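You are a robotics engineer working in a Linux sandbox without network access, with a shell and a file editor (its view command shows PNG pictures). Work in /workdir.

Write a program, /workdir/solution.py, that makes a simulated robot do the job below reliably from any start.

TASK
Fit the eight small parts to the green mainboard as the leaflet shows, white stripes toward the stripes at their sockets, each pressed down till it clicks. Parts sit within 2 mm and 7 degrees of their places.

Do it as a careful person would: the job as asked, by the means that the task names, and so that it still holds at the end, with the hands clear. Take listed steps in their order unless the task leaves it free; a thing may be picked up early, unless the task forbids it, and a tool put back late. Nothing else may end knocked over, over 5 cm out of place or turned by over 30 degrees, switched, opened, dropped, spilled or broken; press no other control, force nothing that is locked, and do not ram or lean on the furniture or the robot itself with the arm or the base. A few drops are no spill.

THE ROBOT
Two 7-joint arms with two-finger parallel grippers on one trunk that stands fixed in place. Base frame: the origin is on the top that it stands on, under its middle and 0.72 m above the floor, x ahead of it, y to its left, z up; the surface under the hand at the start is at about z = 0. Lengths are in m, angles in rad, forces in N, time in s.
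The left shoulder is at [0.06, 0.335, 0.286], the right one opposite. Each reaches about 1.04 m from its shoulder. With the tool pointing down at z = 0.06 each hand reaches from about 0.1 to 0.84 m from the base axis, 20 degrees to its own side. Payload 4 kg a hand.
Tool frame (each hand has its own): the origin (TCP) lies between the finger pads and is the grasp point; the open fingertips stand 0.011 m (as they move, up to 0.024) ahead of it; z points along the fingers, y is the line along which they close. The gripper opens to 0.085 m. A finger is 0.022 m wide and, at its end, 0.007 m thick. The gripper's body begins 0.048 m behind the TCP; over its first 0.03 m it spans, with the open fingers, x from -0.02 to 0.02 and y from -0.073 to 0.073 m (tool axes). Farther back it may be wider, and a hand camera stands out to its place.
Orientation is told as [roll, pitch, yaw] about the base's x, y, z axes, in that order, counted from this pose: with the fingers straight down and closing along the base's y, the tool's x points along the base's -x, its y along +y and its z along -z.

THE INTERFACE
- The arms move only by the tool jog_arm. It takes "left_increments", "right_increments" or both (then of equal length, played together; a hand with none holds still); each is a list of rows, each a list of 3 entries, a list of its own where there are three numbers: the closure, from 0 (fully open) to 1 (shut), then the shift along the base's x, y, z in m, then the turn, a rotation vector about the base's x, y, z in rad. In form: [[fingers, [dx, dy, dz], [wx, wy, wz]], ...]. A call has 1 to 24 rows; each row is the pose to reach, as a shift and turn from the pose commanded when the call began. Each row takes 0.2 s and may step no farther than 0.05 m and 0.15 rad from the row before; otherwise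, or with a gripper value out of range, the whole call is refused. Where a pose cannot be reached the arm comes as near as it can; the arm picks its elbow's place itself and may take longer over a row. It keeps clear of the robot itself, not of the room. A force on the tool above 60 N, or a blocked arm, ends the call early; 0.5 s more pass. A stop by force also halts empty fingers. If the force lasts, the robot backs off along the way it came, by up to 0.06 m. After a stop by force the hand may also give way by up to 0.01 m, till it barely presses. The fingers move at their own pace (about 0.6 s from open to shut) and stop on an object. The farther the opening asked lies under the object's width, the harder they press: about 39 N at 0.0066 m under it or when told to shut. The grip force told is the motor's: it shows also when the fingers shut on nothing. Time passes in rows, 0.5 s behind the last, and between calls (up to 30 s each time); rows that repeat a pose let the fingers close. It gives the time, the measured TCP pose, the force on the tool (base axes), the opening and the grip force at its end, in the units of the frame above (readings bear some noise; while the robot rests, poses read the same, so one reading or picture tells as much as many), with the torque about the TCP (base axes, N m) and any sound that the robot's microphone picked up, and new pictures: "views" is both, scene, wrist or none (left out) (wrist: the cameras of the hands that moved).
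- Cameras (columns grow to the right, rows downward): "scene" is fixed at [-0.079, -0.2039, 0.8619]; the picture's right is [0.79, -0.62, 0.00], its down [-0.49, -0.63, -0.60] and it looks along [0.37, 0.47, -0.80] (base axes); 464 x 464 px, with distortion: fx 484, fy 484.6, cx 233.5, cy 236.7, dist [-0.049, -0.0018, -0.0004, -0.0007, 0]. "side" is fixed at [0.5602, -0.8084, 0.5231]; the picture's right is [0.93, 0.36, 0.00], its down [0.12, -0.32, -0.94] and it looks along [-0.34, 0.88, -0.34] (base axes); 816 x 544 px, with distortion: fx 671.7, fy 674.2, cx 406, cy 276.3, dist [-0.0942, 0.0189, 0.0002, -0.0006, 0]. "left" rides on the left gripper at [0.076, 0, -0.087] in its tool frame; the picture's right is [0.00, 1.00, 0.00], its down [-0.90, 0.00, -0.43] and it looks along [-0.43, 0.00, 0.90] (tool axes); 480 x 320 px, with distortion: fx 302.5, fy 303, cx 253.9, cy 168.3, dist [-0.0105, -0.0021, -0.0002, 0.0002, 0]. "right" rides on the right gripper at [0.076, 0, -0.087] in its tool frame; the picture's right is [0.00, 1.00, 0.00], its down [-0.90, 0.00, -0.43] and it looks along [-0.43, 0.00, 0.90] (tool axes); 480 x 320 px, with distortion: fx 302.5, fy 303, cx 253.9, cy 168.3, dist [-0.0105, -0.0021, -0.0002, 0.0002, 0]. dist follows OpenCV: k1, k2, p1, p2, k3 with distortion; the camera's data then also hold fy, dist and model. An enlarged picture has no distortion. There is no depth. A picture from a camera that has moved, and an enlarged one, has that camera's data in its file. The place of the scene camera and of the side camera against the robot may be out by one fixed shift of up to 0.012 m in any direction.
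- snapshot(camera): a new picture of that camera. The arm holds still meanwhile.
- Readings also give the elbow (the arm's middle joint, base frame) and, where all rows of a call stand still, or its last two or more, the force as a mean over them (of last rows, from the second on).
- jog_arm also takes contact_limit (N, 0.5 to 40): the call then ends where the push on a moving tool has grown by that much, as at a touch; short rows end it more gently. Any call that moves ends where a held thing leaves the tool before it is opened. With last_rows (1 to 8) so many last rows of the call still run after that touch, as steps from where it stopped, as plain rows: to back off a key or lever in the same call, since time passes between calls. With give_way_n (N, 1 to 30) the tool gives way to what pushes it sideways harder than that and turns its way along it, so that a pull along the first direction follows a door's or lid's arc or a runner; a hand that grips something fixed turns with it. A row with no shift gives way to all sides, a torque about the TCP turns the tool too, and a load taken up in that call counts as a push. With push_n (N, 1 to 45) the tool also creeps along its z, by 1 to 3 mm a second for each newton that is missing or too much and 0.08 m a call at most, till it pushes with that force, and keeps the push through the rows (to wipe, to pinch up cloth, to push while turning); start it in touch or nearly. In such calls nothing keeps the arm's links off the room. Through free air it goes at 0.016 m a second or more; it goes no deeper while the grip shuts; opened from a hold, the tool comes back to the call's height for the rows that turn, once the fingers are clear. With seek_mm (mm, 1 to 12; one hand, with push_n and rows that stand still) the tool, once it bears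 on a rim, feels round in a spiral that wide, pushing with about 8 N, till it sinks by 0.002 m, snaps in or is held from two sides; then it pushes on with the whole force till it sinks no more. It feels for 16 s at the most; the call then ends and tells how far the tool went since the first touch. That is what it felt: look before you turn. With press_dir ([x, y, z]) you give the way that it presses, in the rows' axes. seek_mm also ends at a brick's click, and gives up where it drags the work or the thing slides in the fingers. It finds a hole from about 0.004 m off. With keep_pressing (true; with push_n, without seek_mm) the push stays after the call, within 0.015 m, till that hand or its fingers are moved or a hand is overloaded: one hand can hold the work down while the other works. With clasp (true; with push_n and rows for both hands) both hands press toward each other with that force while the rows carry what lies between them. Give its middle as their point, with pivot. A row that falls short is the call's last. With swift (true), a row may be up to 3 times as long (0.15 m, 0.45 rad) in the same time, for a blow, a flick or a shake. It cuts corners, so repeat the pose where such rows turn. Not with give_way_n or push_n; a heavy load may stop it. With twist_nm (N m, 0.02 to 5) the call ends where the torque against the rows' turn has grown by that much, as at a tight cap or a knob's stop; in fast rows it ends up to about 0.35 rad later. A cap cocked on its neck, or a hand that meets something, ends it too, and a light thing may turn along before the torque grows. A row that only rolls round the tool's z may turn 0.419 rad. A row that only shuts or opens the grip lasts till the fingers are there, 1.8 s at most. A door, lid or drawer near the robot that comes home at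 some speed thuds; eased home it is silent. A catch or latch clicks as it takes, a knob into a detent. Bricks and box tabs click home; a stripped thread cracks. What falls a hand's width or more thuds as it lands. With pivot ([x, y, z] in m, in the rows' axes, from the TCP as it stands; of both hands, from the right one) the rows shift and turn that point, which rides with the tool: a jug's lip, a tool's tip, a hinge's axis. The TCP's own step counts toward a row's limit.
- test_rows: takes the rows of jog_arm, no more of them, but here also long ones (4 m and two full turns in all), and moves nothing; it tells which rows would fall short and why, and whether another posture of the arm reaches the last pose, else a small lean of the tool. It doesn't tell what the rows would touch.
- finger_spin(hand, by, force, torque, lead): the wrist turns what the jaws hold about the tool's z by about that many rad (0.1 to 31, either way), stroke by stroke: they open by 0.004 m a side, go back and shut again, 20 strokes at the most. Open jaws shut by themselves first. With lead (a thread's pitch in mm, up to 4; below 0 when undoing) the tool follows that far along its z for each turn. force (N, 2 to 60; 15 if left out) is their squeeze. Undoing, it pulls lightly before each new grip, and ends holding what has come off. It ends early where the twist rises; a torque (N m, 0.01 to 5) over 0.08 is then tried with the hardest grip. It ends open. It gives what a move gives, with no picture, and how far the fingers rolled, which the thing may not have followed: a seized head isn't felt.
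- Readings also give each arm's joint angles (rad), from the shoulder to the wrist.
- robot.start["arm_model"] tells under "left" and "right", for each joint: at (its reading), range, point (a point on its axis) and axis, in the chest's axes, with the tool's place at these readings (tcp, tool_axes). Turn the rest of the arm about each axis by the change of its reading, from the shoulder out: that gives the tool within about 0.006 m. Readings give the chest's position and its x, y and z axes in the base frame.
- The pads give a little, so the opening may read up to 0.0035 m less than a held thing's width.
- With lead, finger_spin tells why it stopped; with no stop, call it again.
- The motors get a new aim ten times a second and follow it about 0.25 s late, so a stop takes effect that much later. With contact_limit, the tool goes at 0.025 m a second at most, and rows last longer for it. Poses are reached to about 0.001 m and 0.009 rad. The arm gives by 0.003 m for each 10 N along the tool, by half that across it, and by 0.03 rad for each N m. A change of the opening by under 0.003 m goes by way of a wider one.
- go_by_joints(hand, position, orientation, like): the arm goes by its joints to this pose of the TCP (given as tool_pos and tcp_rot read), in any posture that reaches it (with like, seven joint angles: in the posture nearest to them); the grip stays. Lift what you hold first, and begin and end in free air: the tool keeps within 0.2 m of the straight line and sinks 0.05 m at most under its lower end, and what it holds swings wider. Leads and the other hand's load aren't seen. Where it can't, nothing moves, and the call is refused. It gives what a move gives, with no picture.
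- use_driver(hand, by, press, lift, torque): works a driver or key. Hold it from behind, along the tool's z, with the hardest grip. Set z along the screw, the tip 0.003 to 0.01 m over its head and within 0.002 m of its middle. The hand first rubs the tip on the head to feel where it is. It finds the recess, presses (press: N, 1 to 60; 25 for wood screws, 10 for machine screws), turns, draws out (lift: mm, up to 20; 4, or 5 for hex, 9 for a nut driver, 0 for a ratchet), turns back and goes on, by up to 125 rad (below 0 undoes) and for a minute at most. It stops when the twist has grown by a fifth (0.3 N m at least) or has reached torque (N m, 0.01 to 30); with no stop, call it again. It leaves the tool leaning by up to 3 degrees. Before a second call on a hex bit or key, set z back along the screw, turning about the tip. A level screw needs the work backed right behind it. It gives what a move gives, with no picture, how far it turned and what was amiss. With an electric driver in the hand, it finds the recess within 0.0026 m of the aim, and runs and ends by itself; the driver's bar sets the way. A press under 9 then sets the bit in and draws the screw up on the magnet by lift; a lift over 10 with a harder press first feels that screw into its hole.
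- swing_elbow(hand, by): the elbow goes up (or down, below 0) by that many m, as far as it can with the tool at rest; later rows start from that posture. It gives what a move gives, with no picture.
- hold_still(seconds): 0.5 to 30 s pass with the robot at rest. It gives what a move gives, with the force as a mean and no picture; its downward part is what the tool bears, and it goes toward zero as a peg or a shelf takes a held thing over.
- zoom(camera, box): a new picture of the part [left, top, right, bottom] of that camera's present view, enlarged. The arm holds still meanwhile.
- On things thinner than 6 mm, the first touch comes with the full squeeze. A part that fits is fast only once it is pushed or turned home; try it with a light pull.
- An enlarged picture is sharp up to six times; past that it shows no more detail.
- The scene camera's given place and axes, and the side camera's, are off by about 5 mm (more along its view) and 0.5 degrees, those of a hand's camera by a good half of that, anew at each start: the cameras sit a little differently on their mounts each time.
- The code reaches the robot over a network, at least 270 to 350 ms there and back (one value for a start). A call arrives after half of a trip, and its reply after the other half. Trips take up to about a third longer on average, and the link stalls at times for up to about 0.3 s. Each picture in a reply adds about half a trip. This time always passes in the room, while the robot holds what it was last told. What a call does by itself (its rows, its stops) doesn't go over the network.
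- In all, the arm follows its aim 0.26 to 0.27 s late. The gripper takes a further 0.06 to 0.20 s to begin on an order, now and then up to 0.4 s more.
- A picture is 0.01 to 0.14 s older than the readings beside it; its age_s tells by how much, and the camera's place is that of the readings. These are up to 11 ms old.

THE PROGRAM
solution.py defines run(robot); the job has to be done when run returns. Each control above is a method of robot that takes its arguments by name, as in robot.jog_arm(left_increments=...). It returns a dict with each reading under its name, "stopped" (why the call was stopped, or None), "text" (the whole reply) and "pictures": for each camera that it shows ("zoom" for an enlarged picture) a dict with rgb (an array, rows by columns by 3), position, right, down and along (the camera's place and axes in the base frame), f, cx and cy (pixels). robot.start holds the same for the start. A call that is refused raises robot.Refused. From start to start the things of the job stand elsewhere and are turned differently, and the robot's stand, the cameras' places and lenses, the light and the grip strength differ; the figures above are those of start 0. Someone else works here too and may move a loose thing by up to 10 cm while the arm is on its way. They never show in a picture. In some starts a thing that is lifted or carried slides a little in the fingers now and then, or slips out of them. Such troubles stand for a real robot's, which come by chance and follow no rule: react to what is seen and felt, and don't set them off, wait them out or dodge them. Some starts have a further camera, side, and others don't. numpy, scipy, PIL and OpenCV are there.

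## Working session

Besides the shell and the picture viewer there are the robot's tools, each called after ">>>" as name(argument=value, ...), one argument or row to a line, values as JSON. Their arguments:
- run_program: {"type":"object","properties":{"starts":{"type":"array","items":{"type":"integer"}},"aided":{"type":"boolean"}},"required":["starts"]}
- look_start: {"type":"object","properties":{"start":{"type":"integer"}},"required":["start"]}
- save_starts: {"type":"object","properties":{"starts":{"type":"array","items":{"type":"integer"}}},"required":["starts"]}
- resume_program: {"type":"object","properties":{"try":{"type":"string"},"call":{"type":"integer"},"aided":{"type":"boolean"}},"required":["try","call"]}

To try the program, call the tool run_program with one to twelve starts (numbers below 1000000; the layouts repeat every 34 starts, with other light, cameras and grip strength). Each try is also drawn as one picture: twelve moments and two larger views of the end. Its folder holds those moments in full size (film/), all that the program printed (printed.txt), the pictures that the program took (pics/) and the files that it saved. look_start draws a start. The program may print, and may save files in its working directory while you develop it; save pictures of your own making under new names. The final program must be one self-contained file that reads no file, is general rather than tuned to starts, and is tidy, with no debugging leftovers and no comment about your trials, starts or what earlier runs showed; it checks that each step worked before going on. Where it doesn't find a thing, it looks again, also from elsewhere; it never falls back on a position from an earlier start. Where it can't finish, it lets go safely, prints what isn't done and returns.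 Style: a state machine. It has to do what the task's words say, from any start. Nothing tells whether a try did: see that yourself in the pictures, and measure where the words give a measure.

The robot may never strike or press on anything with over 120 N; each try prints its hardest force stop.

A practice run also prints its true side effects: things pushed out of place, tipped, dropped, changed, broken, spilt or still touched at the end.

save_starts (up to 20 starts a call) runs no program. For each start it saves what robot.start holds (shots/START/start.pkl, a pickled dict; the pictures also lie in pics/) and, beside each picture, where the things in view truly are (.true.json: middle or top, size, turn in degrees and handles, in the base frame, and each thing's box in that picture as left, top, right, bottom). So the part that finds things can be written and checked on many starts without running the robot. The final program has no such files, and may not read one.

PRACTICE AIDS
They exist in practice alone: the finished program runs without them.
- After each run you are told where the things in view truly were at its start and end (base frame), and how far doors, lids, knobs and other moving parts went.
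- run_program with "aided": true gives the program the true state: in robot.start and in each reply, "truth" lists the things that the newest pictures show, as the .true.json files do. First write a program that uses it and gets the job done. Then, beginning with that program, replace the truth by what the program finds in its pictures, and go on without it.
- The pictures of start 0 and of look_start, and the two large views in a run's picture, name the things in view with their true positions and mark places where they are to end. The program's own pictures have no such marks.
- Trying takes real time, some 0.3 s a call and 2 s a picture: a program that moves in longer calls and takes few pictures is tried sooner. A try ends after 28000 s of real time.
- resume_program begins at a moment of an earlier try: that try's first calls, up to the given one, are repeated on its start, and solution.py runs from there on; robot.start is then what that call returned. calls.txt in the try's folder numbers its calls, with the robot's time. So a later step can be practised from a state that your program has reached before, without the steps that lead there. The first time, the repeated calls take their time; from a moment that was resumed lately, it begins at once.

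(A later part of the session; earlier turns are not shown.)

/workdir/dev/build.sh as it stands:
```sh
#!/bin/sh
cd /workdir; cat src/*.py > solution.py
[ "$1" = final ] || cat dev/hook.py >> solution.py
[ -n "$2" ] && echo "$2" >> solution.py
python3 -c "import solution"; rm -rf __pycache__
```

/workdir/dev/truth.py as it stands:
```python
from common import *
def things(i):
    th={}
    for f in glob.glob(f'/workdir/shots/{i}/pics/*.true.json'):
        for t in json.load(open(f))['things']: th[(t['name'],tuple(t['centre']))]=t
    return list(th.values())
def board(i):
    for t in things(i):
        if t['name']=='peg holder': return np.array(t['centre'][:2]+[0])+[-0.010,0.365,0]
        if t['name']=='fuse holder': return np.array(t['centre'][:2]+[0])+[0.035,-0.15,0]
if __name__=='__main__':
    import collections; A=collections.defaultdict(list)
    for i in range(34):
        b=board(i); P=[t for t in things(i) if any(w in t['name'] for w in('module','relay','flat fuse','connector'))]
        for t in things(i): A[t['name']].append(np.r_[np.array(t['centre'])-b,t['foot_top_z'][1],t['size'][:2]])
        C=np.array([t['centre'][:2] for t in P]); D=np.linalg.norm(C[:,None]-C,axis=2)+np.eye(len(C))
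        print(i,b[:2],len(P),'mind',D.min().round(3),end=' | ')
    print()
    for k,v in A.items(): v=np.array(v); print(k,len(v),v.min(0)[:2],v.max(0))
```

```bash
cd /workdir; cat src/a_head.py src/b_shape.py src/c_models.py src/i_rig.py; cat dev/plan0.py dev/exp.sh dev/brief.sh
```

```text
"""Fits the eight small parts to the mainboard in the leaflet's order.

Vision: the board and the parts are box models whose colours and edges are matched to the
hand cameras' pictures; each hand camera is calibrated on the board. Motion: grasps, postures
and paths are chosen with an arm model and a clearance model. The job is the state machine Job.
Poses are 4 x 4 matrices in the base frame; the box models are written in mm.
"""
import dataclasses
import enum
import functools
import itertools
import math

import cv2
import numpy as np
from scipy.optimize import least_squares
from scipy.sparse.csgraph import dijkstra
from scipy.spatial import ConvexHull
from scipy.spatial.transform import Rotation

MM = 0.001
X, Y, Z = np.eye(3)
HANDS = ("left", "right")


def other_hand(hand):
    return {"left": "right", "right": "left"}.get(hand)


def turn(vector):
    return cv2.Rodrigues(np.asarray(vector, float))[0]


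def turn_vector(matrix):
    return Rotation.from_matrix(matrix[:3, :3]).as_rotvec()


def pose(position=(0, 0, 0), rotation=None):
    out = np.eye(4)
    out[:3, 3] = position
    if rotation is not None:
        out[:3, :3] = rotation
    return out


def inverse(frame):
    return pose(-frame[:3, :3].T @ frame[:3, 3], frame[:3, :3].T)


def apply(frame, points):
    return np.asarray(points) @ frame[:3, :3].T + frame[:3, 3]


def shifted(frame, shift):
    return pose(frame[:3, 3] + shift, frame[:3, :3])


def level(frame):
    """The frame laid flat on the table."""
    return pose(frame[:3, 3] * (1, 1, 0), turn(math.atan2(frame[1, 0], frame[0, 0]) * Z))


def nudged(frame, step, pivot):
    """The frame shifted by step[:3] and turned by step[3:] about the pivot."""
    rotation = turn(step[3:])
    return pose(pivot + step[:3] + rotation @ (frame[:3, 3] - pivot), rotation @ frame[:3, :3])


def apart(first, second):
    """Distance and angle between two poses."""
    cosine = (np.trace(first[:3, :3].T @ second[:3, :3]) - 1) / 2
    return np.linalg.norm(first[:3, 3] - second[:3, 3]), math.acos(np.clip(cosine, -1, 1))


def alike(first, second, distance, angle):
    """Whether two poses differ by less than a distance and an angle."""
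    return bool(np.all(np.less(apart(first, second), (distance, angle))))


def unit(vectors):
    return vectors / np.maximum(np.linalg.norm(vectors, axis=-1, keepdims=True), 1e-12)


# ---------------------------------------------------------------- box models

COLOURS = {
    "table": (165, 150, 122), "white": (215, 213, 210), "black": (32, 32, 32),
    "blue": (38, 80, 150), "navy": (40, 52, 115), "red": (150, 32, 28),
    "orange": (205, 105, 38), "green": (60, 150, 68), "yellow": (205, 172, 35),
    "grey": (88, 90, 94), "brass": (125, 95, 35), "metal": (165, 165, 168),
    "pcb": (28, 90, 48), "ivory": (185, 180, 160), "print": (110, 150, 110), "hand": (40, 40, 40),
}
MATERIAL = {name: index for index, name in enumerate(COLOURS)}


def box(material, x, y, width, depth, foot, top, fillet=0.0):
    return (MATERIAL[material], x - width / 2, y - depth / 2, foot,
            x + width / 2, y + depth / 2, top, fillet)


def decal(material, x, y, width, depth, height):
    return box(material, x, y, width, depth, height - 0.02, height + 0.06)


class Shape:
    """Axis-parallel boxes with a material each, and sample points along their edges."""

    def __init__(self, boxes, pitch=1.2):
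        table = np.array(boxes, float)
        self.material = table[:, 0].astype(int)
        self.low, self.high, self.fillet = table[:, 1:4] * MM, table[:, 4:7] * MM, table[:, 7] * MM
        self.bounds = np.array([self.low.min(0), self.high.max(0)])
        self.centre = self.bounds.mean(0)
        self.size = self.bounds[1] - self.bounds[0]
        self.radius = np.linalg.norm(self.size) / 2
        self.corners = np.array([corner for low, high in zip(self.low, self.high)
                                 for corner in itertools.product(*zip(low, high))])
        rows = []
        for index, size in enumerate(self.high - self.low):
            ends = [(0.5,) if length < 0.15 * MM else (0, 1) for length in size]
            for axis in range(3):
                count = int(size[axis] / (pitch * MM) + 0.3)
                ends_here = ends[:axis] + [(np.arange(count) + 0.5) / max(count, 1)] + ends[axis + 1:]
                rows += [(index, axis) + share for share in itertools.product(*ends_here)]
        rows = np.reshape(rows, (-1, 5))
        self.owner, self.share = rows[:, 0].astype(int), rows[:, 2:]
        self.tangent = np.eye(3)[rows[:, 1].astype(int)]
        self.outward = (2 * self.share - 1) * (1 - self.tangent)
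        self.points = self.low[self.owner] + self.share * (self.high - self.low)[self.owner]

    def cast(self, origin, rays):
        """Range, box and face axis of what each ray meets first; the range is inf at a miss."""
        with np.errstate(divide="ignore", invalid="ignore"):
            slope = (1 / rays).astype(np.float32)
            low, high = (self.low - origin).astype(np.float32), (self.high - origin).astype(np.float32)
            entries, leave = [], np.inf
            for axis in range(3):
                first, second = slope[:, axis, None] * low[:, axis], slope[:, axis, None] * high[:, axis]
                entries.append(np.minimum(first, second))
                leave = np.minimum(leave, np.maximum(first, second))
            enter = np.maximum(np.maximum(entries[0], entries[1]), entries[2])
            enter = np.where((enter <= leave) & (enter > 0), enter, np.inf)
        rows, hit = np.arange(len(rays)), enter.argmin(1)
        return enter[rows, hit], hit, np.argmax([entry[rows, hit] for entry in entries], axis=0)


def cast_scene(bodies, origin, rays):
    """Range, material, face axis and body of the first hit among (shape, pose) bodies."""
    count = len(rays)
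    reach, material = np.full(count, np.inf), np.zeros(count, int)
    face, body = np.zeros(count, int), np.full(count, -1)
    for index, (shape, frame) in enumerate(bodies):
        start, local = apply(inverse(frame), origin), rays @ frame[:3, :3]
        middle = shape.centre - start
        near = np.flatnonzero(middle @ middle - (local @ middle) ** 2 < shape.radius ** 2)
        if len(near):
            distance, hit, axis = shape.cast(start, local[near])
            first = distance < reach[near]
            near = near[first]
            reach[near], material[near] = distance[first], shape.material[hit[first]]
            face[near], body[near] = axis[first], index
    return reach, material, face, body


# ---------------------------------------------------------------- the things of the job


class Kind:
    """A type of part. Its origin is under its pins, z is up and the stripe lies toward -y."""

    def __init__(self, name, colour, plug, boxes, symmetric=False):
        self.name, self.colour, self.plug, self.symmetric = name, colour, plug * MM, symmetric
        self.plain = colour in ("grey", "black")    # a colour that many other things have too
        self.shape = Shape(boxes)
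        self.rough = Shape([row for row in boxes if max(row[4] - row[1], row[5] - row[2]) > 1], 2.0)
        self.top = self.shape.bounds[1, 2]
        volume = np.prod(self.shape.high - self.shape.low, axis=1)
        self.middle = volume @ (self.shape.high + self.shape.low) / (2 * volume.sum())
        self.rests = self.stable_rests()

    def stable_rests(self):
        """The poses in which it can rest on the table over the origin, the usual one first."""
        planes = ConvexHull(self.shape.corners).equations
        heights = -(planes[:, :3] @ self.middle + planes[:, 3])
        downs = []
        for plane, height in zip(planes, heights):
            foot = self.middle + height * plane[:3]
            fresh = all(plane[:3] @ other < 0.98 for other in downs)
            if fresh and np.max(planes[:, :3] @ foot + planes[:, 3]) < 1e-6:
                downs.append(plane[:3])
        downs.sort(key=lambda down: down @ (Y if self.symmetric else Z))
        rests = []
        for down in downs:
            rotation = Rotation.align_vectors([-Z], [down])[0].as_matrix()
            position = -rotation @ self.shape.centre
            position[2] = -(self.shape.corners @ rotation[2]).min()
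            rests.append(pose(position, rotation))
        return rests


def module(pcb, sink, width, depth, row, pins, fins, sink_y, sink_width, sink_depth, top):
    boxes = [box(pcb, 0, 0, width, depth, 8.5, 10.1),
             decal("white", 0, 1.8 - depth / 2, width - 1.9, 2.65, 10.1),
             box(sink, 0, sink_y, sink_width, sink_depth, 10.1, 12.1)]
    boxes += [box(sink, x, sink_y, 1.0, sink_depth, 12.1, top)
              for x in np.linspace(-0.5, 0.5, fins) * (sink_width - 1)]
    for x in (-row, row):
        boxes.append(box("black", x, 0, 2.54, 2.54 * pins, 6, 8.5))
        boxes += [box("brass", x, y, 0.7, 0.7, 0, 6) for y in (np.arange(pins) - (pins - 1) / 2) * 2.54]
    return boxes


def connector(colour, width, poles):
    boxes = [box(colour, 0, 0, width, 13, 7, 21, 0.5), box(colour, 0, 0.3, width - 2.5, 8.4, 0, 7),
             decal("white", 0, -4.5, width - 2.3, 2.65, 21)]
    return boxes + [box("black", x, -6.5, 3, 0.1, 11, 14.8)
                    for x in (np.arange(poles) - (poles - 1) / 2) * width / poles]


DRIVER = Kind("driver module", "blue", 6, module("navy", "blue", 15.3, 22, 6.35, 8, 5, 1.6, 14, 14, 23.1))
PROCESSOR = Kind("processor module", "red", 6, module("red", "red", 21, 42, 8.9, 15, 7, -1, 18.9, 18.4, 20.1)
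                 + [box("metal", 0, 17.9, 8.2, 5.7, 10.1, 13.2, 0.9)])
RELAY = Kind("relay", "grey", 8, [
    box("grey", 0, 0, 24, 26, 8, 33, 1.2), decal("white", 0, -10, 19.2, 2.65, 33),
    box("brass", -7.5, 6, 0.8, 6.3, 0, 8), box("brass", -7.5, -7, 0.8, 6.3, 0, 8),
    box("brass", 7.5, -7, 0.8, 6.3, 0, 8), box("brass", 5, 8, 6.3, 0.8, 0, 8)])
FUSE = Kind("flat fuse", "yellow", 6.5, [
    box("yellow", 0, 0, 19, 5, 16.5, 19, 0.5), box("yellow", 0, 0, 18.35, 4, 6.5, 16.5, 0.5),
    box("metal", -4.7, 0, 4.9, 0.7, 0, 6.5), box("metal", 4.7, 0, 4.9, 0.7, 0, 6.5)], symmetric=True)
MOTOR = Kind("motor connector", "green", 7, connector("green", 20.3, 4))
POWER = Kind("power connector", "orange", 7, connector("orange", 15.2, 2))
HOLDER = Kind("fuse holder", "black", 0, [box("black", 0, 0, 34, 28, 0, 13, 1.0)])
KINDS = (DRIVER, PROCESSOR, RELAY, FUSE, MOTOR, POWER)

# The sockets in the leaflet's order: part, colour, x, y, width, depth, top (board frame, mm).
SOCKETS = (
    (DRIVER, "ivory", -56, 26, 18.8, 23.9, 25.5), (DRIVER, "ivory", -18, 26, 18.8, 23.9, 25.5),
    (DRIVER, "ivory", 20, 26, 18.8, 23.9, 25.5), (PROCESSOR, "ivory", -54, -23, 23.7, 43, 25.5),
    (RELAY, "ivory", 60, 25, 26.9, 29, 27.5), (FUSE, "ivory", -17, -28, 22.8, 8.9, 26.5),
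    (MOTOR, "green", 22, -30, 23.9, 13.9, 26.5), (POWER, "orange", 60, -30, 18.9, 13.9, 26.5))
PCB_TOP = 18.0


def board_boxes():
    boxes = [box("pcb", 0, 0, 169.9, 109.9, PCB_TOP - 1.6, PCB_TOP)]
    for kind, colour, x, y, width, depth, top in SOCKETS:
        boxes.append(box(colour, x, y, width, depth, PCB_TOP, top))
        if not kind.symmetric:
            boxes.append(decal("white", x, y - depth / 2 - 2.52, width - 1.65, 2.7, PCB_TOP))
    chips = ((-20, -8, 9, 7), (6, -10, 5, 4), (30, -9, 10, 6), (52, -10, 4, 6), (70, -10, 6, 4))
    return boxes + [box("black", *chip, PCB_TOP, PCB_TOP + 1.2) for chip in chips]


BOARD, ROUGH_BOARD = Shape(board_boxes(), 1.5), Shape(board_boxes(), 5.0)
BASE_PLATE = Shape([box("metal", 0, 0, 204, 128, 0, 6)], 100)

# The leaflet's sheet with its larger pictures, and how the sheet leans on its foot edge.
LEAFLET = Shape([box("white", 0, 148.5, 420, 297, -1, 0), decal("pcb", 150, 65, 88, 56, 0),
                 decal("pcb", 48, 66, 66, 34, 0), decal("pcb", -153, 201, 66, 36, 0),
                 decal("print", -108, 56, 188, 92, 0), decal("print", 90, 172, 150, 62, 0)], 8.0)
LEAN = pose(rotation=turn(math.radians(63) * X))


# ---------------------------------------------------------------- the robot

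GIVE = 0.00025      # m for each N on the tool


class Setback(Exception):
    """A step did not work."""


class Refusal(Setback):
    """The robot would not make a move."""


def finger_shape(opening):
    """The fingers as the hand's camera sees them; they leave the edges of a held part free."""
    pad, tip = opening / 2 / MM, tip_reach(opening) / MM
    boxes = []
    for side in (-1, 1):
        boxes += [box("hand", 0, side * (pad + 4.5), 22, 7, tip - 40, tip - 0.5),
                  box("hand", 0, side * (pad + 10), 18, 9, tip - 40, tip - 3),
                  box("hand", 0, side * (pad + 22), 36, 42, -70, tip - 34)]
    return Shape(boxes, 100)


class Rig:
    """The robot's controls and cameras in terms of poses."""

    def __init__(self, robot):
        self.robot, self.reading = robot, robot.start
        self.aim = {hand: self.tool(hand) for hand in HANDS}
        self.closure = dict.fromkeys(HANDS, 0.0)
        self.clicked = False
        self.pictures = dict(robot.start["pictures"])
        self.fixed_cameras = [name for name in ("scene", "side") if name in self.pictures]
        self.mount = dict.fromkeys(HANDS, NOMINAL_MOUNT)
        self.mount.update({name: told_camera(self.pictures[name]) for name in self.fixed_cameras})

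    def tool(self, hand):
        rotation = Rotation.from_euler("xyz", self.reading[f"{hand}_tcp_rot"]).as_matrix()
        return pose(self.reading[f"{hand}_tool_pos"], rotation @ TOOL_DOWN)

    def joints(self, hand):
        return np.array(self.reading[f"{hand}_joint angles"], float)

    def opening(self, hand):
        return float(np.clip(self.reading[f"{hand}_gripper_width"], 0, FULL_OPENING))

    def force(self, hand):
        return np.array(self.reading[f"{hand}_wrist_force"], float)

    def command(self, control, hand, target, /, **arguments):
        """Makes a call that moves a hand to the target; returns why it stopped early, or None."""
        try:
            self.reading = control(**arguments)
        except self.robot.Refused as refusal:
            raise Refusal(f"a move was refused: {refusal}") from refusal
        stopped = self.reading["stopped"]
        self.clicked |= any(word in str(self.reading.get("heard")) for word in ("snap", "click"))
        distance, angle = apart(self.tool(hand), target)
        self.aim[hand] = self.tool(hand) if stopped or distance > 0.006 or angle > 0.06 else target
        return stopped

    def jog(self, hand, waypoints, pace=0.02, **options):
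        """Moves along straight lines through the poses, by at most `pace` a row."""
        origin = last = self.aim[hand]
        rows = []
        for target in waypoints:
            step = np.r_[target[:3, 3] - last[:3, 3], turn_vector(target @ inverse(last))]
            count = math.ceil(max(np.linalg.norm(step[:3]) / pace, np.linalg.norm(step[3:]) / 0.1, 1))
            count = min(count, 24 // len(waypoints))
            for share in np.arange(1, count + 1) / count:
                frame = nudged(last, share * step, last[:3, 3])
                rows.append([self.closure[hand], (frame[:3, 3] - origin[:3, 3]).tolist(),
                             turn_vector(frame @ inverse(origin)).tolist()])
            last = target
        return self.command(self.robot.jog_arm, hand, last, **{f"{hand}_increments": rows}, **options)

    def set_opening(self, hand, opening):
        self.closure[hand] = float(np.clip(1 - opening / FULL_OPENING, 0, 1))
        self.jog(hand, [self.aim[hand]] * 3)

    def settle(self, hand, target, tolerance):
        """Corrects what is left between the measured pose and the target."""
        for gain in (0.8, 0.6, 0.5):
            tool = self.tool(hand)
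            distance, angle = apart(tool, target)
            if distance < tolerance and angle < 0.02:
                return
            step = gain * np.r_[target[:3, 3] - tool[:3, 3], turn_vector(target @ inverse(tool))]
            if self.jog(hand, [nudged(self.aim[hand], step, self.aim[hand][:3, 3])], contact_limit=6):
                return

    def press_down(self, hand, force, seek_mm):
        """Feels for a hole, presses into it and takes the push off again."""
        self.clicked = False
        self.jog(hand, [self.aim[hand]] * 3, push_n=force, seek_mm=seek_mm, press_dir=[0, 0, -1])
        if not self.reading["stopped"]:
            self.aim[hand] = shifted(self.tool(hand), -GIVE * self.force(hand))
            self.jog(hand, [self.tool(hand)])

    def go_to(self, hand, joints, halvings=2):
        """Goes by the joints to a posture; a step that is refused is made in smaller ones."""
        tool = forward(hand, joints)[2]
        angles = Rotation.from_matrix(tool[:3, :3] @ TOOL_DOWN).as_euler("xyz")
        try:
            stopped = self.command(self.robot.go_by_joints, hand, tool, hand=hand, position=tool[:3, 3].tolist(),
                                   orientation=angles.tolist(), like=joints.tolist())
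        except Refusal:
            if halvings:
                self.go_to(hand, (self.joints(hand) + joints) / 2, halvings - 1)
                return self.go_to(hand, joints, halvings - 1)
            stopped = self.jog(hand, [tool])
            if not alike(self.tool(hand), tool, 0.01, 0.08):
                raise
        if stopped:
            raise Setback(f"a move was stopped: {stopped}")

    def follow(self, hand, path):
        """Goes through the postures, in steps that keep the tool near its line."""
        for goal in path:
            start = self.joints(hand)
            count = math.ceil(max(swing(start, goal) / 1.1, abs(goal[6] - start[6]) / 2.8, 1))
            for joints in np.linspace(start, goal, count + 1)[1:]:
                self.go_to(hand, joints)

    def view(self, camera, picture=None):
        """A picture of the camera as it stands now; by default its last whole one."""
        picture = picture or self.pictures[camera]
        if camera not in HANDS:
            return View(picture, self.mount[camera])
        tool = self.tool(camera)
        return View(picture, tool @ self.mount[camera], [(finger_shape(self.opening(camera)), tool)])

    def snapshot(self, camera):
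        self.pictures[camera] = self.robot.snapshot(camera=camera)["pictures"][camera]
        return self.view(camera)

    def zoom(self, camera, point, radius):
        """An enlarged picture that shows at least this radius about a point."""
        whole = self.view(camera)
        share = np.clip(2 * radius / whole.pixel_size(point) / whole.size.min(), 1 / 6, 1)
        half = share * whole.size / 2
        centre = np.clip(whole.project(point), half, whole.size - half)
        frame = np.rint(np.r_[centre - half, centre + half]).astype(int).tolist()
        return self.view(camera, self.robot.zoom(camera=camera, box=frame)["pictures"]["zoom"])


from truth import *
g=load('a','b','c','d','e','f','g','h'); globals().update({k:v for k,v in g.items() if k[0]!='_' and k not in('board',)})
NAME={'driver module':DRIVER,'processor module':PROCESSOR,'plug-in relay':RELAY,'flat fuse':FUSE,'motor connector':MOTOR,'power connector':POWER}
def true_frame(t):
    k=NAME[t['name']]; R=turn(Z*np.radians(t['yaw']))@turn(X*np.radians(t['tilt']))
    p=np.array(t['centre'])-R@k.shape.centre; p[2]=-(k.shape.corners@R[2]).min(); return pose(p,R)
def start(i): return pickle.load(open(f'/workdir/shots/{i}/start.pkl','rb'))
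def world(i):
    B=Bench(); b=board(i); B.board=pose(b,turn(-Z*np.pi/2)); B.loose.append(Part(HOLDER,B.board@pose((-.15,-.035,0))))
    B.leaflet=B.board@pose((0,0.29-0.0965,0))@LEAN
    if i==4: B.leaflet=pose((0.57,0.363,0),turn(Z*np.radians(-95)))@pose((0,-0.0965,0))@LEAN
    for t in things(i):
        if t['name'] in NAME: B.loose.append(Part(NAME[t['name']],true_frame(t)))
        if t['name']=='mainboard leaflet': B.leaflet=pose(t['centre'][:2]+[0],turn(Z*np.radians(t['yaw'])))@pose((0,-0.0965,0))@LEAN
    return B
if __name__=='__main__':
  for i in map(int,sys.argv[1:]):
    B=world(i); t0=time.time(); out=f'{i} {B.board[:2,3]}:'; S=start(i); Q={h:np.array(S[h+'_joint angles']) for h in HANDS}
    def go(h,q,balls,tall=None):
        global out
        r=route(h,Q[h],q,balls,tall or B.tall_blocks(h),B.low_blocks()); Q[h]=q; out+='!R!' if r is None else '' if len(r)==1 else f'r{len(r)}'
    for h in HANDS:
        B.parking[h]=parking_posture(h,B.standing_blocks(),B.board,Q[h]); go(h,B.parking[h],hand_balls(.085),B.standing_blocks()+arm_blocks(other_hand(h),Q[other_hand(h)]))
    out+=str([len(viewpoints(h,B.board[:3,3]+.02*Z,(.22,.3),B.tall_blocks(h))[0]) for h in HANDS]); cur=None
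    for n in range(14):
        todo=[s for s in range(8) if s not in B.seated and any(p.kind is SOCKETS[s][0] for p in B.loose)]
        if not todo: break
        k=SOCKETS[todo[0]][0]; socks=[s for s in todo if SOCKETS[s][0] is k]
        m=plan_transfer(B,[p for p in B.loose if p.kind is k],socks,{h:(Q[h],OTHER_HAND_COST*(h!=cur)) for h in HANDS})
        if m is None: out+=f' !!!{k.name}{[p.centre[:2] for p in B.loose if p.kind is k]}'; B.loose=[p for p in B.loose if p.kind is not k]; continue
        p=m.part; ti=lambda F:round(np.degrees(np.arccos(-(F@m.grip.tool)[2,2])))
        out+=f" {k.name[:3]}:{m.hand[0]}{'xyz'[m.grip.family[0]]}{ti(p.frame)}/{ti(m.goal)}={m.cost:.1f}{'S' if m.socket is None else ''}"
        if cur and cur!=m.hand: go(cur,B.parking[cur],hand_balls(.03))
        cur=m.hand; go(cur,m.joints,hand_balls(.03))
        c,j=visit_costs(cur,k,[m.grip],m.goal,B.tall_blocks(cur),B.low_blocks(p),TIGHT); go(cur,j[0,np.argmin(c[0]+.2*swing(j[0],Q[cur]))],np.vstack([hand_balls(m.grip.width),load_balls(k,inverse(m.grip.tool))]))
        if m.socket is None: p.frame=m.goal
        else: B.loose.remove(p); B.seated.add(m.socket)
    print(out,f'{time.time()-t0:.0f}s',flush=True)
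#!/bin/sh
cd /workdir; cat src/*.py dev/hook.py dev/$1 > solution.py; echo "$2" >> solution.py
cat >> solution.py <<'F'
import builtins as _b
_full = open('full.txt', 'w') if __name__ != 'solution' or True else None
def print(*a):
    s = ' '.join(map(str, a)); _full.write(s + '\n'); _full.flush()
    if s.startswith(('EXP', 'Traceback')) or s[:3].isupper() and ':' in s[:12]: _b.print(s[:230])
F
#!/bin/sh
# brief.sh run-folder : the log without routine lines
cut -c1-${W:-190} /workdir/runs/$1/printed.txt | grep -v '^REACH t\|^GRASP t\|^LIFT t\|^CARRY t\|^RELEASE t\|^CHECK t\|^INSERT t\|^ALIGN t\|spots \[\|joints {} err.*    \[' | sed 's/stopped in row.*//'
```

```bash
cd /workdir; dev/build.sh dev; export OMP_NUM_THREADS=1 OPENBLAS_NUM_THREADS=1; (timeout 560 python3 dev/plan0.py $(seq 0 16) > /tmp/p0a.txt 2>&1 &) ; timeout 560 python3 dev/plan0.py $(seq 17 33) > /tmp/p0b.txt 2>&1; sleep 5; cat /tmp/p0a.txt /tmp/p0b.txt
```

```text
0 [0.255 0.205]:[2104, 1720] dri:lx10/10=1.6 dri:lx10/10=1.2 dri:ry30/30=3.2r2 pro:lx30/30=2.5r2 rel:lx10/10=0.6 fla:lx3/3=7.7S fla:lx47/40=4.7r2r2 mot:rx0/0=1.2r2 pow:rx0/0=0.2 33s
1 [0.305 0.255]:[2428, 1587] dri:lx10/10=1.3 dri:lx10/10=0.5 dri:lx30/30=2.5r2r2 pro:lx10/10=1.2 rel:lx0/0=0.4 fla:lx47/40=4.9r2r3 mot:rx0/0=1.2r2 pow:rx0/0=0.4r2 45s
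2 [0.255 0.305]:r2[2033, 1189] dri:lx20/20=1.7r2 dri:lx20/20=1.0 dri:rx0/0=1.9r2r2 pro:lx40/40=2.9r2r2 rel:lx20/20=0.8 fla:lx47/40=5.2 mot:lx30/30=1.4 pow:ry10/10=1.7r2r2 50s
3 [0.255 0.205]:[2182, 1759] dri:rx0/0=1.2r2 dri:rx0/0=0.3 dri:lx10/10=1.8r2 pro:rx0/0=1.3r2 rel:rx0/0=0.1 mot:rx0/0=0.6 pow:rx0/0=0.2 40s
4 [0.305 0.255]:r2[2320, 1525] dri:rx10/10=1.7r2 dri:lx0/0=2.1r2r2 dri:lx10/10=1.3 pro:rx0/0=1.3r2r2 rel:rx10/10=0.5 fla:lx47/40=5.4r2r2 mot:lx20/20=1.0 pow:lx20/20=1.0 35s
5 [0.205 0.055]:[2048, 2206] dri:rx0/0=1.2r2 dri:rx0/0=0.3 dri:rx20/20=1.1 pro:rx10/10=0.5 rel:rx0/0=0.2 fla:rx47/40=4.4 mot:ly10/10=2.5r2r2 pow:ry0/0=1.2r2 31s
6 [0.255 0.205]:[2205, 1759] dri:lx10/10=1.6 dri:ly20/20=2.4 dri:ly10/10=3.5 pro:lx30/30=1.4 rel:ly10/10=0.6 fla:rx7/7=9.4Sr2 fla:rx57/30=4.4r2 mot:rx0/0=0.4r2 pow:rx0/0=0.2 41s
7 [0.205 0.155]:[2020, 1893] dri:rx0/0=1.1r2 dri:rx0/0=0.2 dri:rx10/10=0.6 pro:lx20/20=3.7r2 rel:lx10/10=0.6 fla:lx23/23=9.9Sr2 fla:rx47/40=5.2r2r2 mot:rx10/10=0.8 pow:rx0/0=0.2 45s
8 [0.255 0.205]:r2[2182, 1759] dri:rx0/0=1.4r2 dri:rx10/10=0.5 dri:rx20/20=1.5 pro:ly40/40=4.9r2r2 rel:lx10/10=0.5 fla:lx23/23=9.2S fla:lx47/40=4.7r2r2 mot:rx0/0=1.2r2 pow:rx0/0=0.3 39s
9 [0.205 0.355]:r2[1745, 643] dri:rx0/0=1.6r2 dri:ry20/20=1.7 dri:lx30/30=2.1r2r2 pro:lx40/40=2.1 rel:rx30/30=3.3r2r2 fla:lx3/3=9.1Sr2r2 fla:lx47/40=4.5r2 mot:lx40/40=1.9 pow:rx10/10=1.7r2 98s
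10 [0.205 0.055]:[2028, 2186] dri:lx0/0=1.0r2 dri:rx0/0=1.3r2 dri:ry0/0=1.2 pro:rx0/0=0.2 rel:lx0/0=1.0r2 fla:lx57/30=4.4r2r2 mot:ly0/0=0.4 pow:rx0/0=1.5r2 38s
11 [0.205 0.055]:[2048, 2206] dri:rx0/0=1.2r2 dri:rx10/10=0.8 dri:rx20/20=1.0 pro:rx0/0=0.4 rel:rx20/20=0.9 fla:rx3/3=8.9S fla:rx47/40=4.8r2r2 mot:rx0/0=0.2 pow:rx0/0=0.3 35s
17 [0.255 0.205]:[2104, 1720] dri:rx10/10=1.5r2 dri:ry20/20=1.6 dri:ry10/10=1.9 pro:rx0/0=0.4r2 rel:ry0/0=0.4 fla:rx57/30=4.3 mot:rx0/0=0.2 pow:ry30/30=1.7 39s
18 [0.255 0.205]:[2182, 1759] dri:rx0/0=1.1r2 dri:rx10/10=0.4 dri:ry30/30=3.4r2 pro:ly40/40=4.1r2r2 rel:lx10/10=0.6 fla:rx3/3=8.7Sr2 fla:rx57/30=4.4r2 mot:rx0/0=0.5r2 pow:ry20/20=2.5r2 37s
19 [0.255 0.305]:r2[2033, 1189] dri:rx0/0=1.3r2 dri:lx20/20=1.8r2r2 dri:ly50/50=4.2r3 pro:ly50/50=3.8r2 rel:ry10/10=1.6r2r2r2 fla:lx3/3=9.8Sr2r2 fla:lx47/40=4.7r2 mot:rx0/0=1.5r2r2 pow:rx0/0=0.5r2r2 62s
20 [0.205 0.555]:[2550, 138] dri:lx0/0=1.0 dri:lx10/10=1.1 dri:ly20/20=1.7 pro:lx10/10=0.5 rel:ly30/30=1.4 fla:lx47/40=4.3 mot:ly20/20=1.0 pow:lx30/30=1.6r2 32s
21 [0.205 0.055]:r2r2[1993, 2159] dri:rx0/0=1.2r2 dri:rx0/0=0.2 dri:rx20/20=1.2 pro:rx0/0=0.4 rel:lx10/10=1.6r2r2 fla:lx3/3=7.4S fla:lx47/40=4.4r2 mot:lx0/0=0.3 pow:lx0/0=0.3 43s
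22 [0.205 0.005]:r2[2095, 2197] dri:lx0/0=1.0 dri:rx0/0=1.2r2 dri:rx0/0=0.2 pro:rx0/0=0.3 rel:rx0/0=0.3 !!!flat fuse[array([0.064, 0.03 ])] mot:rx0/0=0.7 pow:lx0/0=1.0r2 36s
23 [0.205 0.355]:[1722, 643] dri:lx30/30=2.1r2 dri:lx20/20=1.7 dri:ry20/20=3.2r2 pro:lx10/10=6.1Sr2r2 pro:lx40/40=1.8 rel:lx30/30=1.4 fla:lx47/40=4.9r3r3 mot:rx10/10=2.0r2r2 pow:ly60/60=4.6r2r2r2 98s
24 [0.205 0.355]:r2[1634, 643] dri:lx30/30=2.1r2 dri:lx30/30=1.4r2r2 dri:ly50/50=4.1 pro:lx40/40=2.6 rel:rx0/0=1.5r2r2 fla:lx47/40=5.7r2r2 mot:rx10/10=1.9r2r2 pow:rx10/10=0.9r2r2 51s
25 [0.205 0.055]:[2048, 2206] dri:rx0/0=1.2r2 dri:rx10/10=0.7r2 dri:ry0/0=0.8 pro:rx0/0=0.3 rel:ry0/0=0.4 fla:lx57/30=5.3r2 mot:rx0/0=1.3r2 pow:rx10/10=0.9 35s
26 [0.255 0.205]:[2182, 1759] dri:rx0/0=1.2r2 dri:rx0/0=0.3 dri:lx20/20=1.8r2 pro:lx40/40=2.7 rel:lx10/10=0.6 fla:lx3/3=7.7S fla:lx47/40=4.7r2 mot:rx0/0=1.3r2 pow:rx0/0=0.2 39s
27 [0.205 0.355]:[1722, 643] dri:rx0/0=1.6r2 dri:lx20/20=2.4r2 dri:ly50/50=4.4r2 pro:lx30/30=2.0 rel:lx30/30=1.2 fla:lx47/40=5.1 mot:rx10/10=1.7r2 pow:rx20/20=1.9 50s
28 [0.255 0.205]:[2160, 1759] dri:rx0/0=1.1r2 dri:rx10/10=0.6 dri:rx30/30=1.4r2 pro:rx10/10=2.1 rel:ry0/0=0.4 fla:lx47/40=6.7r2 mot:rx0/0=1.2r2 pow:rx0/0=0.3 36s
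```

```bash
cd /workdir; export OMP_NUM_THREADS=1 OPENBLAS_NUM_THREADS=1; (timeout 500 python3 dev/plan0.py $(seq 12 16) > /tmp/p0a.txt 2>&1 &) ; timeout 500 python3 dev/plan0.py $(seq 29 33) > /tmp/p0b.txt 2>&1; sleep 15; cat /tmp/p0a.txt /tmp/p0b.txt; cat src/g_arm.py; cat dev/truth.py; ls shots/22 shots/22/pics
```

```text
12 [0.205 0.155]:[2020, 1893] dri:rx0/0=1.2r2 dri:rx0/0=0.3 dri:ry20/20=1.9 pro:rx0/0=0.3 rel:ry10/10=0.7r2 fla:rx6/13=8.2S fla:rx27/60=4.6!R! mot:rx0/0=0.3!R! pow:ry20/20=1.2 106s
13 [0.255 0.305]:[2056, 1189] dri:lx20/20=1.8r2 dri:lx20/20=1.0 dri:ly20/20=2.7 pro:lx20/20=2.1 rel:lx20/20=0.9 fla:lx3/3=8.0S fla:lx47/40=4.9r2 mot:rx0/0=1.4r2r2 pow:ry30/30=1.8 41s
14 [0.255 0.205]:[2139, 1759] dri:rx0/0=1.2r2 dri:rx20/20=0.9 dri:rx10/10=1.4 pro:ly40/40=4.0r2r2 rel:ly10/10=0.7 fla:rx3/3=8.6Sr2 fla:rx47/40=4.5r2 mot:rx10/10=0.8 pow:rx0/0=0.2 43s
15 [0.305 0.255]:r2[2428, 1587] dri:lx10/10=1.4r2 dri:lx0/0=0.9 dri:lx20/20=1.7 pro:lx20/20=1.2 rel:lx0/0=0.6 fla:lx17/17=8.9S fla:lx47/40=4.6 mot:lx20/20=1.0 pow:rx10/10=1.7r2r2 46s
29 [0.255 0.205]:[2115, 1720] dri:rx10/10=1.5r2 dri:rx20/20=0.9r2 dri:lx40/40=5.4Sr2r2 dri:lx10/10=1.0 pro:lx30/30=1.5r2r2 rel:ly10/10=0.7 fla:lx13/13=8.9S fla:lx47/40=4.7r2r2 mot:rx0/0=1.2r2 pow:rx0/0=0.2 52s
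30 [0.205 0.255]:[1643, 1234] dri:rx0/0=1.2r2 dri:rx10/10=0.6 dri:ly40/40=4.2r2r2 pro:rx30/30=3.1r2r2 rel:rx0/0=0.2 fla:lx17/17=9.8Sr2r2 fla:lx47/40=4.6 mot:ry10/10=1.6r2 pow:rx0/0=0.4r2 48s
31 [0.305 0.255]:r2[2411, 1562] dri:lx10/10=1.4r2 dri:lx0/0=0.8 dri:rx10/10=1.7r2r2 pro:ly20/20=4.0r2r2 rel:rx10/10=1.7r2r2r2 fla:lx3/3=9.6Sr2r2 fla:lx47/40=4.7r2r2 mot:ly10/10=1.6 pow:lx20/20=0.9 44s
32 [0.255 0.205]:[2182, 1759] dri:rx0/0=1.1r2 dri:rx0/0=0.2 dri:ry10/10=1.4 pro:rx20/20=1.3r2 rel:rx0/0=0.3 fla:rx47/40=4.4 mot:rx0/0=0.3 pow:rx0/0=0.2 37s
33 [0.205 0.555]:[2550, 138] dri:lx0/0=1.0 dri:lx10/10=0.6 dri:lx0/0=1.2 pro:lx10/10=0.6 rel:ly30/30=1.8 fla:lx47/40=4.4r2 mot:lx30/30=3.4 pow:lx20/20=4.5S pow:ly30/30=1.4 76s
# ---------------------------------------------------------------- arm model

SHOULDER = {"left": np.array([0.06, 0.33, 0.286]), "right": np.array([0.06, -0.33, 0.286])}
SENSE = {"left": np.array([-1, 1, 1, 1, 1, 1, 1]), "right": np.array([1, 1, -1, 1, -1, 1, -1])}
UPPER_ARM, FOREARM, HAND_LENGTH = 0.4208, 0.3144, 0.3095
JOINT_HIGH = np.array([3.054, 2.199, 3.054, 2.531, 3.054, 2.042, 3.054])
JOINT_LOW = np.array([-3.054, -2.199, -3.054, 0.25, -3.054, -2.042, -3.054])
SWIVELS = np.repeat([0.0, -0.3, 0.3, -0.6, 0.6, -0.95, 0.95], 2)
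BRANCHES = np.resize([1, -1], len(SWIVELS))
HALF_TURN = np.diag([-1.0, -1.0, 1.0])
TOOL_DOWN = np.diag([-1.0, 1.0, -1.0])
NOMINAL_MOUNT = pose((0.076, 0, -0.087), turn(-0.4451 * Y) @ turn(math.pi / 2 * Z))
FULL_OPENING = 0.085


def about(axis, angles):
    """Rotation matrices about the x (0), y (1) or z (2) axis for an array of angles."""
    out = np.zeros(np.shape(angles) + (3, 3))
    first, second = (axis + 1) % 3, (axis + 2) % 3
    out[..., axis, axis] = 1
    out[..., first, first] = out[..., second, second] = np.cos(angles)
    out[..., second, first] = np.sin(angles)
    out[..., first, second] = -out[..., second, first]
    return out


def poses(positions, rotations):
    out = np.zeros(np.broadcast_shapes(positions.shape[:-1], rotations.shape[:-2]) + (4, 4))
    out[..., :3, :3], out[..., :3, 3], out[..., 3, 3] = rotations, positions, 1
    return out


def forward(hand, joints):
    """Elbow, wrist and tool pose for joint angles (..., 7)."""
    q = np.moveaxis(joints * SENSE[hand], -1, 0)
    upper = about(2, q[0]) @ about(1, q[1])
    lower = upper @ about(2, q[2]) @ about(1, q[3])
    tool = lower @ about(2, q[4]) @ about(1, q[5]) @ about(2, q[6]) @ HALF_TURN
    elbow = SHOULDER[hand] + UPPER_ARM * upper[..., 2]
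    wrist = elbow + FOREARM * lower[..., 2]
    return elbow, wrist, poses(wrist + HAND_LENGTH * tool[..., 2], tool)


def postures(hand, tools):
    """Joint angles (..., posture, 7) for tool poses, over all elbow swivels and wrist branches."""
    rotation = tools[..., None, :3, :3]
    span = tools[..., None, :3, 3] - HAND_LENGTH * rotation[..., 2] - SHOULDER[hand]
    length = np.linalg.norm(span, axis=-1, keepdims=True)
    along = span / length
    up = unit(Z - along[..., 2:] * along)
    foot = (length ** 2 + UPPER_ARM ** 2 - FOREARM ** 2) / (2 * length)
    outward = np.cos(SWIVELS)[:, None] * up + np.sin(SWIVELS)[:, None] * np.cross(along, up)
    upper = unit(foot * along + np.sqrt(np.maximum(UPPER_ARM ** 2 - foot ** 2, 0)) * outward)
    lower = unit(span - UPPER_ARM * upper)
    ahead = np.where(np.sum(upper[..., :2] * along[..., :2], axis=-1) < 0, -1, 1)
    q1, q2 = np.arctan2(ahead * upper[..., 1], ahead * upper[..., 0]), ahead * np.arccos(upper[..., 2])
    frame = about(2, q1) @ about(1, q2)
    bent = np.einsum("...ij,...i->...j", frame, lower)
    q3, q4 = np.arctan2(bent[..., 1], bent[..., 0]), np.arccos(np.clip(bent[..., 2], -1, 1))
    rest = np.swapaxes(frame @ about(2, q3) @ about(1, q4), -1, -2) @ rotation @ HALF_TURN
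    q5 = np.arctan2(BRANCHES * rest[..., 1, 2], BRANCHES * rest[..., 0, 2])
    q6 = BRANCHES * np.arccos(np.clip(rest[..., 2, 2], -1, 1))
    q7 = np.arctan2(BRANCHES * rest[..., 2, 1], -BRANCHES * rest[..., 2, 0])
    q4 = np.where(length[..., 0] < UPPER_ARM - FOREARM + 0.01, math.pi, q4)
    return np.stack([q1, q2, q3, q4, q5, q6, q7], -1) * SENSE[hand]


def joint_room(joints):
    return np.minimum(JOINT_HIGH - joints, joints - JOINT_LOW).min(-1)


def tip_reach(opening):
    """How far the fingertips stand ahead of the TCP; they swing forward as they shut."""
    return math.sqrt(0.0575 ** 2 - (opening / 2 - 0.0057) ** 2) - 0.0331


@functools.lru_cache(maxsize=200)
def hand_balls(opening, spread=0.0):
    """Balls (x, y, z, radius) that cover the hand, with a margin that grows away from the tips.

    The fingers are covered from this opening to one that is wider by `spread`.
    """
    balls = [(0, 0, -78, 30), (0, 0, -115, 48), (81, 0, -98, 27), (52, 0, -112, 25), (-48, 0, -120, 34),
             (0, 0, -165, 54), (52, 24, -168, 36), (52, -24, -168, 36), (0, 0, -215, 54), (0, 0, -262, 56)]
    for width in {opening, opening + spread}:
        pad, tip = width / 2 / MM, tip_reach(width) / MM
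        for side in (-1, 1):
            balls += [(x, side * (pad + out), tip - 2, 2) for x in (-9, 0, 9) for out in (2, 5)]
            balls += [(x, side * (pad + 6.7), tip - back, 6.7) for x in (-4.5, 4.5) for back in (14, 26)]
            balls += [(0, side * (pad + 14), tip - 46, 21), (0, side * (44 + pad / 4), -68, 25)]
    return np.array(balls) * MM


def load_balls(kind, held):
    """Balls that cover a part held at this pose in the tool frame."""
    low, high = kind.shape.bounds
    radius = kind.shape.size.min() / 4 + MM
    spans = [np.linspace(a + radius - MM, b - radius + MM, 2 + (b - a > 5 * radius)) for a, b in zip(low, high)]
    centres = apply(held, list(itertools.product(*spans)))
    return np.column_stack([centres, np.full(len(centres), radius)])


def arm_balls(hand, elbow, wrist):
    """Centres (..., n, 3) and radii of balls along the upper arm and the forearm."""
    upper, lower = np.linspace(0.45, 1, 4)[:, None], np.linspace(0.2, 1, 5)[:, None]
    elbow, wrist = elbow[..., None, :], wrist[..., None, :]
    centres = np.concatenate([SHOULDER[hand] + upper * (elbow - SHOULDER[hand]), elbow + lower * (wrist - elbow)], -2)
    return centres, np.array([0.06, 0.06, 0.062, 0.072, 0.062, 0.058, 0.056, 0.056, 0.06])


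def carried(tools, balls):
    """Centres (..., n, 3) of balls that ride with the tool."""
    return balls[:, :3] @ np.swapaxes(tools[..., :3, :3], -1, -2) + tools[..., None, :3, 3]


# ---------------------------------------------------------------- clearance


def block(frame, low, high, rounding=0.0):
    """An obstacle: the box from low to high in a frame, grown by `rounding`."""
    low, high = np.array(low, float), np.array(high, float)
    return inverse(frame @ pose((low + high) / 2)), (high - low) / 2, rounding


def capsule(start, end, radius):
    line = np.subtract(end, start)
    rotation = Rotation.align_vectors([line], [Z])[0].as_matrix()
    return block(pose(start, rotation), (0, 0, 0), (0, 0, np.linalg.norm(line)), radius)


def gap(centres, radii, blocks):
    """Least distance from a set of balls (..., n, 3) to any of the blocks."""
    flat = centres.reshape(-1, 3)
    nearest = np.full(len(flat), 1.0)
    low, high = flat.min(0), flat.max(0)
    middle, reach = (low + high) / 2, np.linalg.norm(high - low) / 2 + 0.15
    for frame, half, rounding in blocks:
        if np.linalg.norm(np.maximum(np.abs(apply(frame, middle)) - half, 0)) < reach + rounding:
            beyond = np.abs(flat @ frame[:3, :3].T + frame[:3, 3]) - half
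            outside = np.maximum(beyond, 0)
            distance = np.sqrt(np.einsum("nc,nc->n", outside, outside)) + np.minimum(beyond.max(1), 0)
            nearest = np.minimum(nearest, distance - rounding)
    return (nearest.reshape(centres.shape[:-1]) - radii).min(-1)


def own_gap(hand, elbow, centres, radii):
    """Least distance from the hand's balls to its own upper arm."""
    line = (elbow - SHOULDER[hand])[..., None, :]
    offset = centres - SHOULDER[hand]
    share = np.clip(np.sum(offset * line, axis=-1, keepdims=True) / UPPER_ARM ** 2, 0, 1)
    return (np.linalg.norm(offset - share * line, axis=-1) - radii - 0.052).min(-1)


def robot_blocks():
    """The table top and the parts of the robot that never move."""
    blocks = [block(pose(), (-3, -3, -1), (3, 3, 0)), capsule((0, 0, 0), (0, 0, 0.045), 0.054),
              block(pose(), (-0.1, -0.03, 0.08), (0.068, 0.03, 0.116), 0.003),
              capsule((0, 0, 0.12), (-0.16, 0, 0.9), 0.03), capsule((-0.1, -0.05, 0.97), (-0.1, 0.05, 0.97), 0.1)]
    for shoulder in SHOULDER.values():
        blocks += [capsule(shoulder * (1, 1, 0), shoulder, 0.048), capsule(shoulder - 0.03 * Z, shoulder, 0.066)]
    return blocks


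ROBOT_BLOCKS = robot_blocks()

# The hands stay near the board: behind it, to its left and to its right stand other things.
BEYOND_WORK_SPACE = (((-2, 0.425, 0), (2, 1, 2)), ((-1.5, -2, 0), (-0.455, 0.02, 2)),
                     ((0.3, -0.08, 0), (0.45, 0.1, 0.04)), ((0.44, -0.15, 0), (1, 0.2, 0.14)),
                     ((0.31, 0.215, 0), (1, 0.43, 0.14)), ((0.31, 0.28, 0), (1, 0.43, 0.275)))


def arm_blocks(hand, joints):
    elbow, wrist, tool = forward(hand, joints)
    return [capsule(SHOULDER[hand], elbow, 0.07), capsule(elbow, wrist, 0.065),
            capsule(wrist, apply(tool, -0.15 * Z), 0.06), block(tool, (-0.06, -0.07, -0.19), (0.09, 0.07, 0.02), 0.01)]


from common import *
def things(i):
    th={}
    for f in glob.glob(f'/workdir/shots/{i}/pics/*.true.json'):
        for t in json.load(open(f))['things']: th[(t['name'],tuple(t['centre']))]=t
    return list(th.values())
def board(i):
    for t in things(i):
        if t['name']=='peg holder': return np.array(t['centre'][:2]+[0])+[-0.010,0.365,0]
        if t['name']=='fuse holder': return np.array(t['centre'][:2]+[0])+[0.035,-0.15,0]
if __name__=='__main__':
    import collections; A=collections.defaultdict(list)
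    for i in range(34):
        b=board(i); P=[t for t in things(i) if any(w in t['name'] for w in('module','relay','flat fuse','connector'))]
        for t in things(i): A[t['name']].append(np.r_[np.array(t['centre'])-b,t['foot_top_z'][1],t['size'][:2]])
        C=np.array([t['centre'][:2] for t in P]); D=np.linalg.norm(C[:,None]-C,axis=2)+np.eye(len(C))
        print(i,b[:2],len(P),'mind',D.min().round(3),end=' | ')
    print()
    for k,v in A.items(): v=np.array(v); print(k,len(v),v.min(0)[:2],v.max(0))
shots/22:
pics
start.pkl

shots/22/pics:
000_left.json
000_left.png
000_left.true.json
000_right.json
000_right.png
000_right.true.json
000_scene.json
000_scene.png
000_scene.true.json
000_side.json
000_side.png
000_side.true.json
```

>>> look_start(
  start=22,
)

```text
clock: 0.0
left_tool_pos: [0.394, 0.2373, 0.3158]
left_tcp_rot: [0.002, 0.0, 0.0]
left_wrist_force: [-0.3, 0.0, -0.7]
left_ft_torque: [0.0, 0.0, 0.01]
left_gripper_width: 0.0851
left_grasp_force: 0.0
left_joint angles: [-0.394, 0.161, -0.768, 1.705, 0.115, 1.323, 2.745]
left_elbow: [0.1128, 0.363, 0.7035]
right_tool_pos: [0.4928, -0.2295, 0.2858]
right_tcp_rot: [0.0, -0.002, -0.002]
right_wrist_force: [-0.1, -0.2, -0.8]
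right_ft_torque: [-0.01, 0.0, 0.01]
right_gripper_width: 0.0855
right_grasp_force: 0.2
right_joint angles: [-0.442, 0.572, -1.119, 1.482, 0.517, 1.408, 2.443]
right_elbow: [0.2601, -0.4335, 0.6426]
chest position: [0.0001, 0.0, 0.2857]
chest axes: [[1.0, 0.0, 0.0], [0.0, 1.0, 0.0], [0.0, 0.0, 1.0]]
pictures: runs/013_start22/pics/000_scene.png, runs/013_start22/pics/000_right.png, runs/013_start22/pics/000_left.png, runs/013_start22/pics/000_side.png
```

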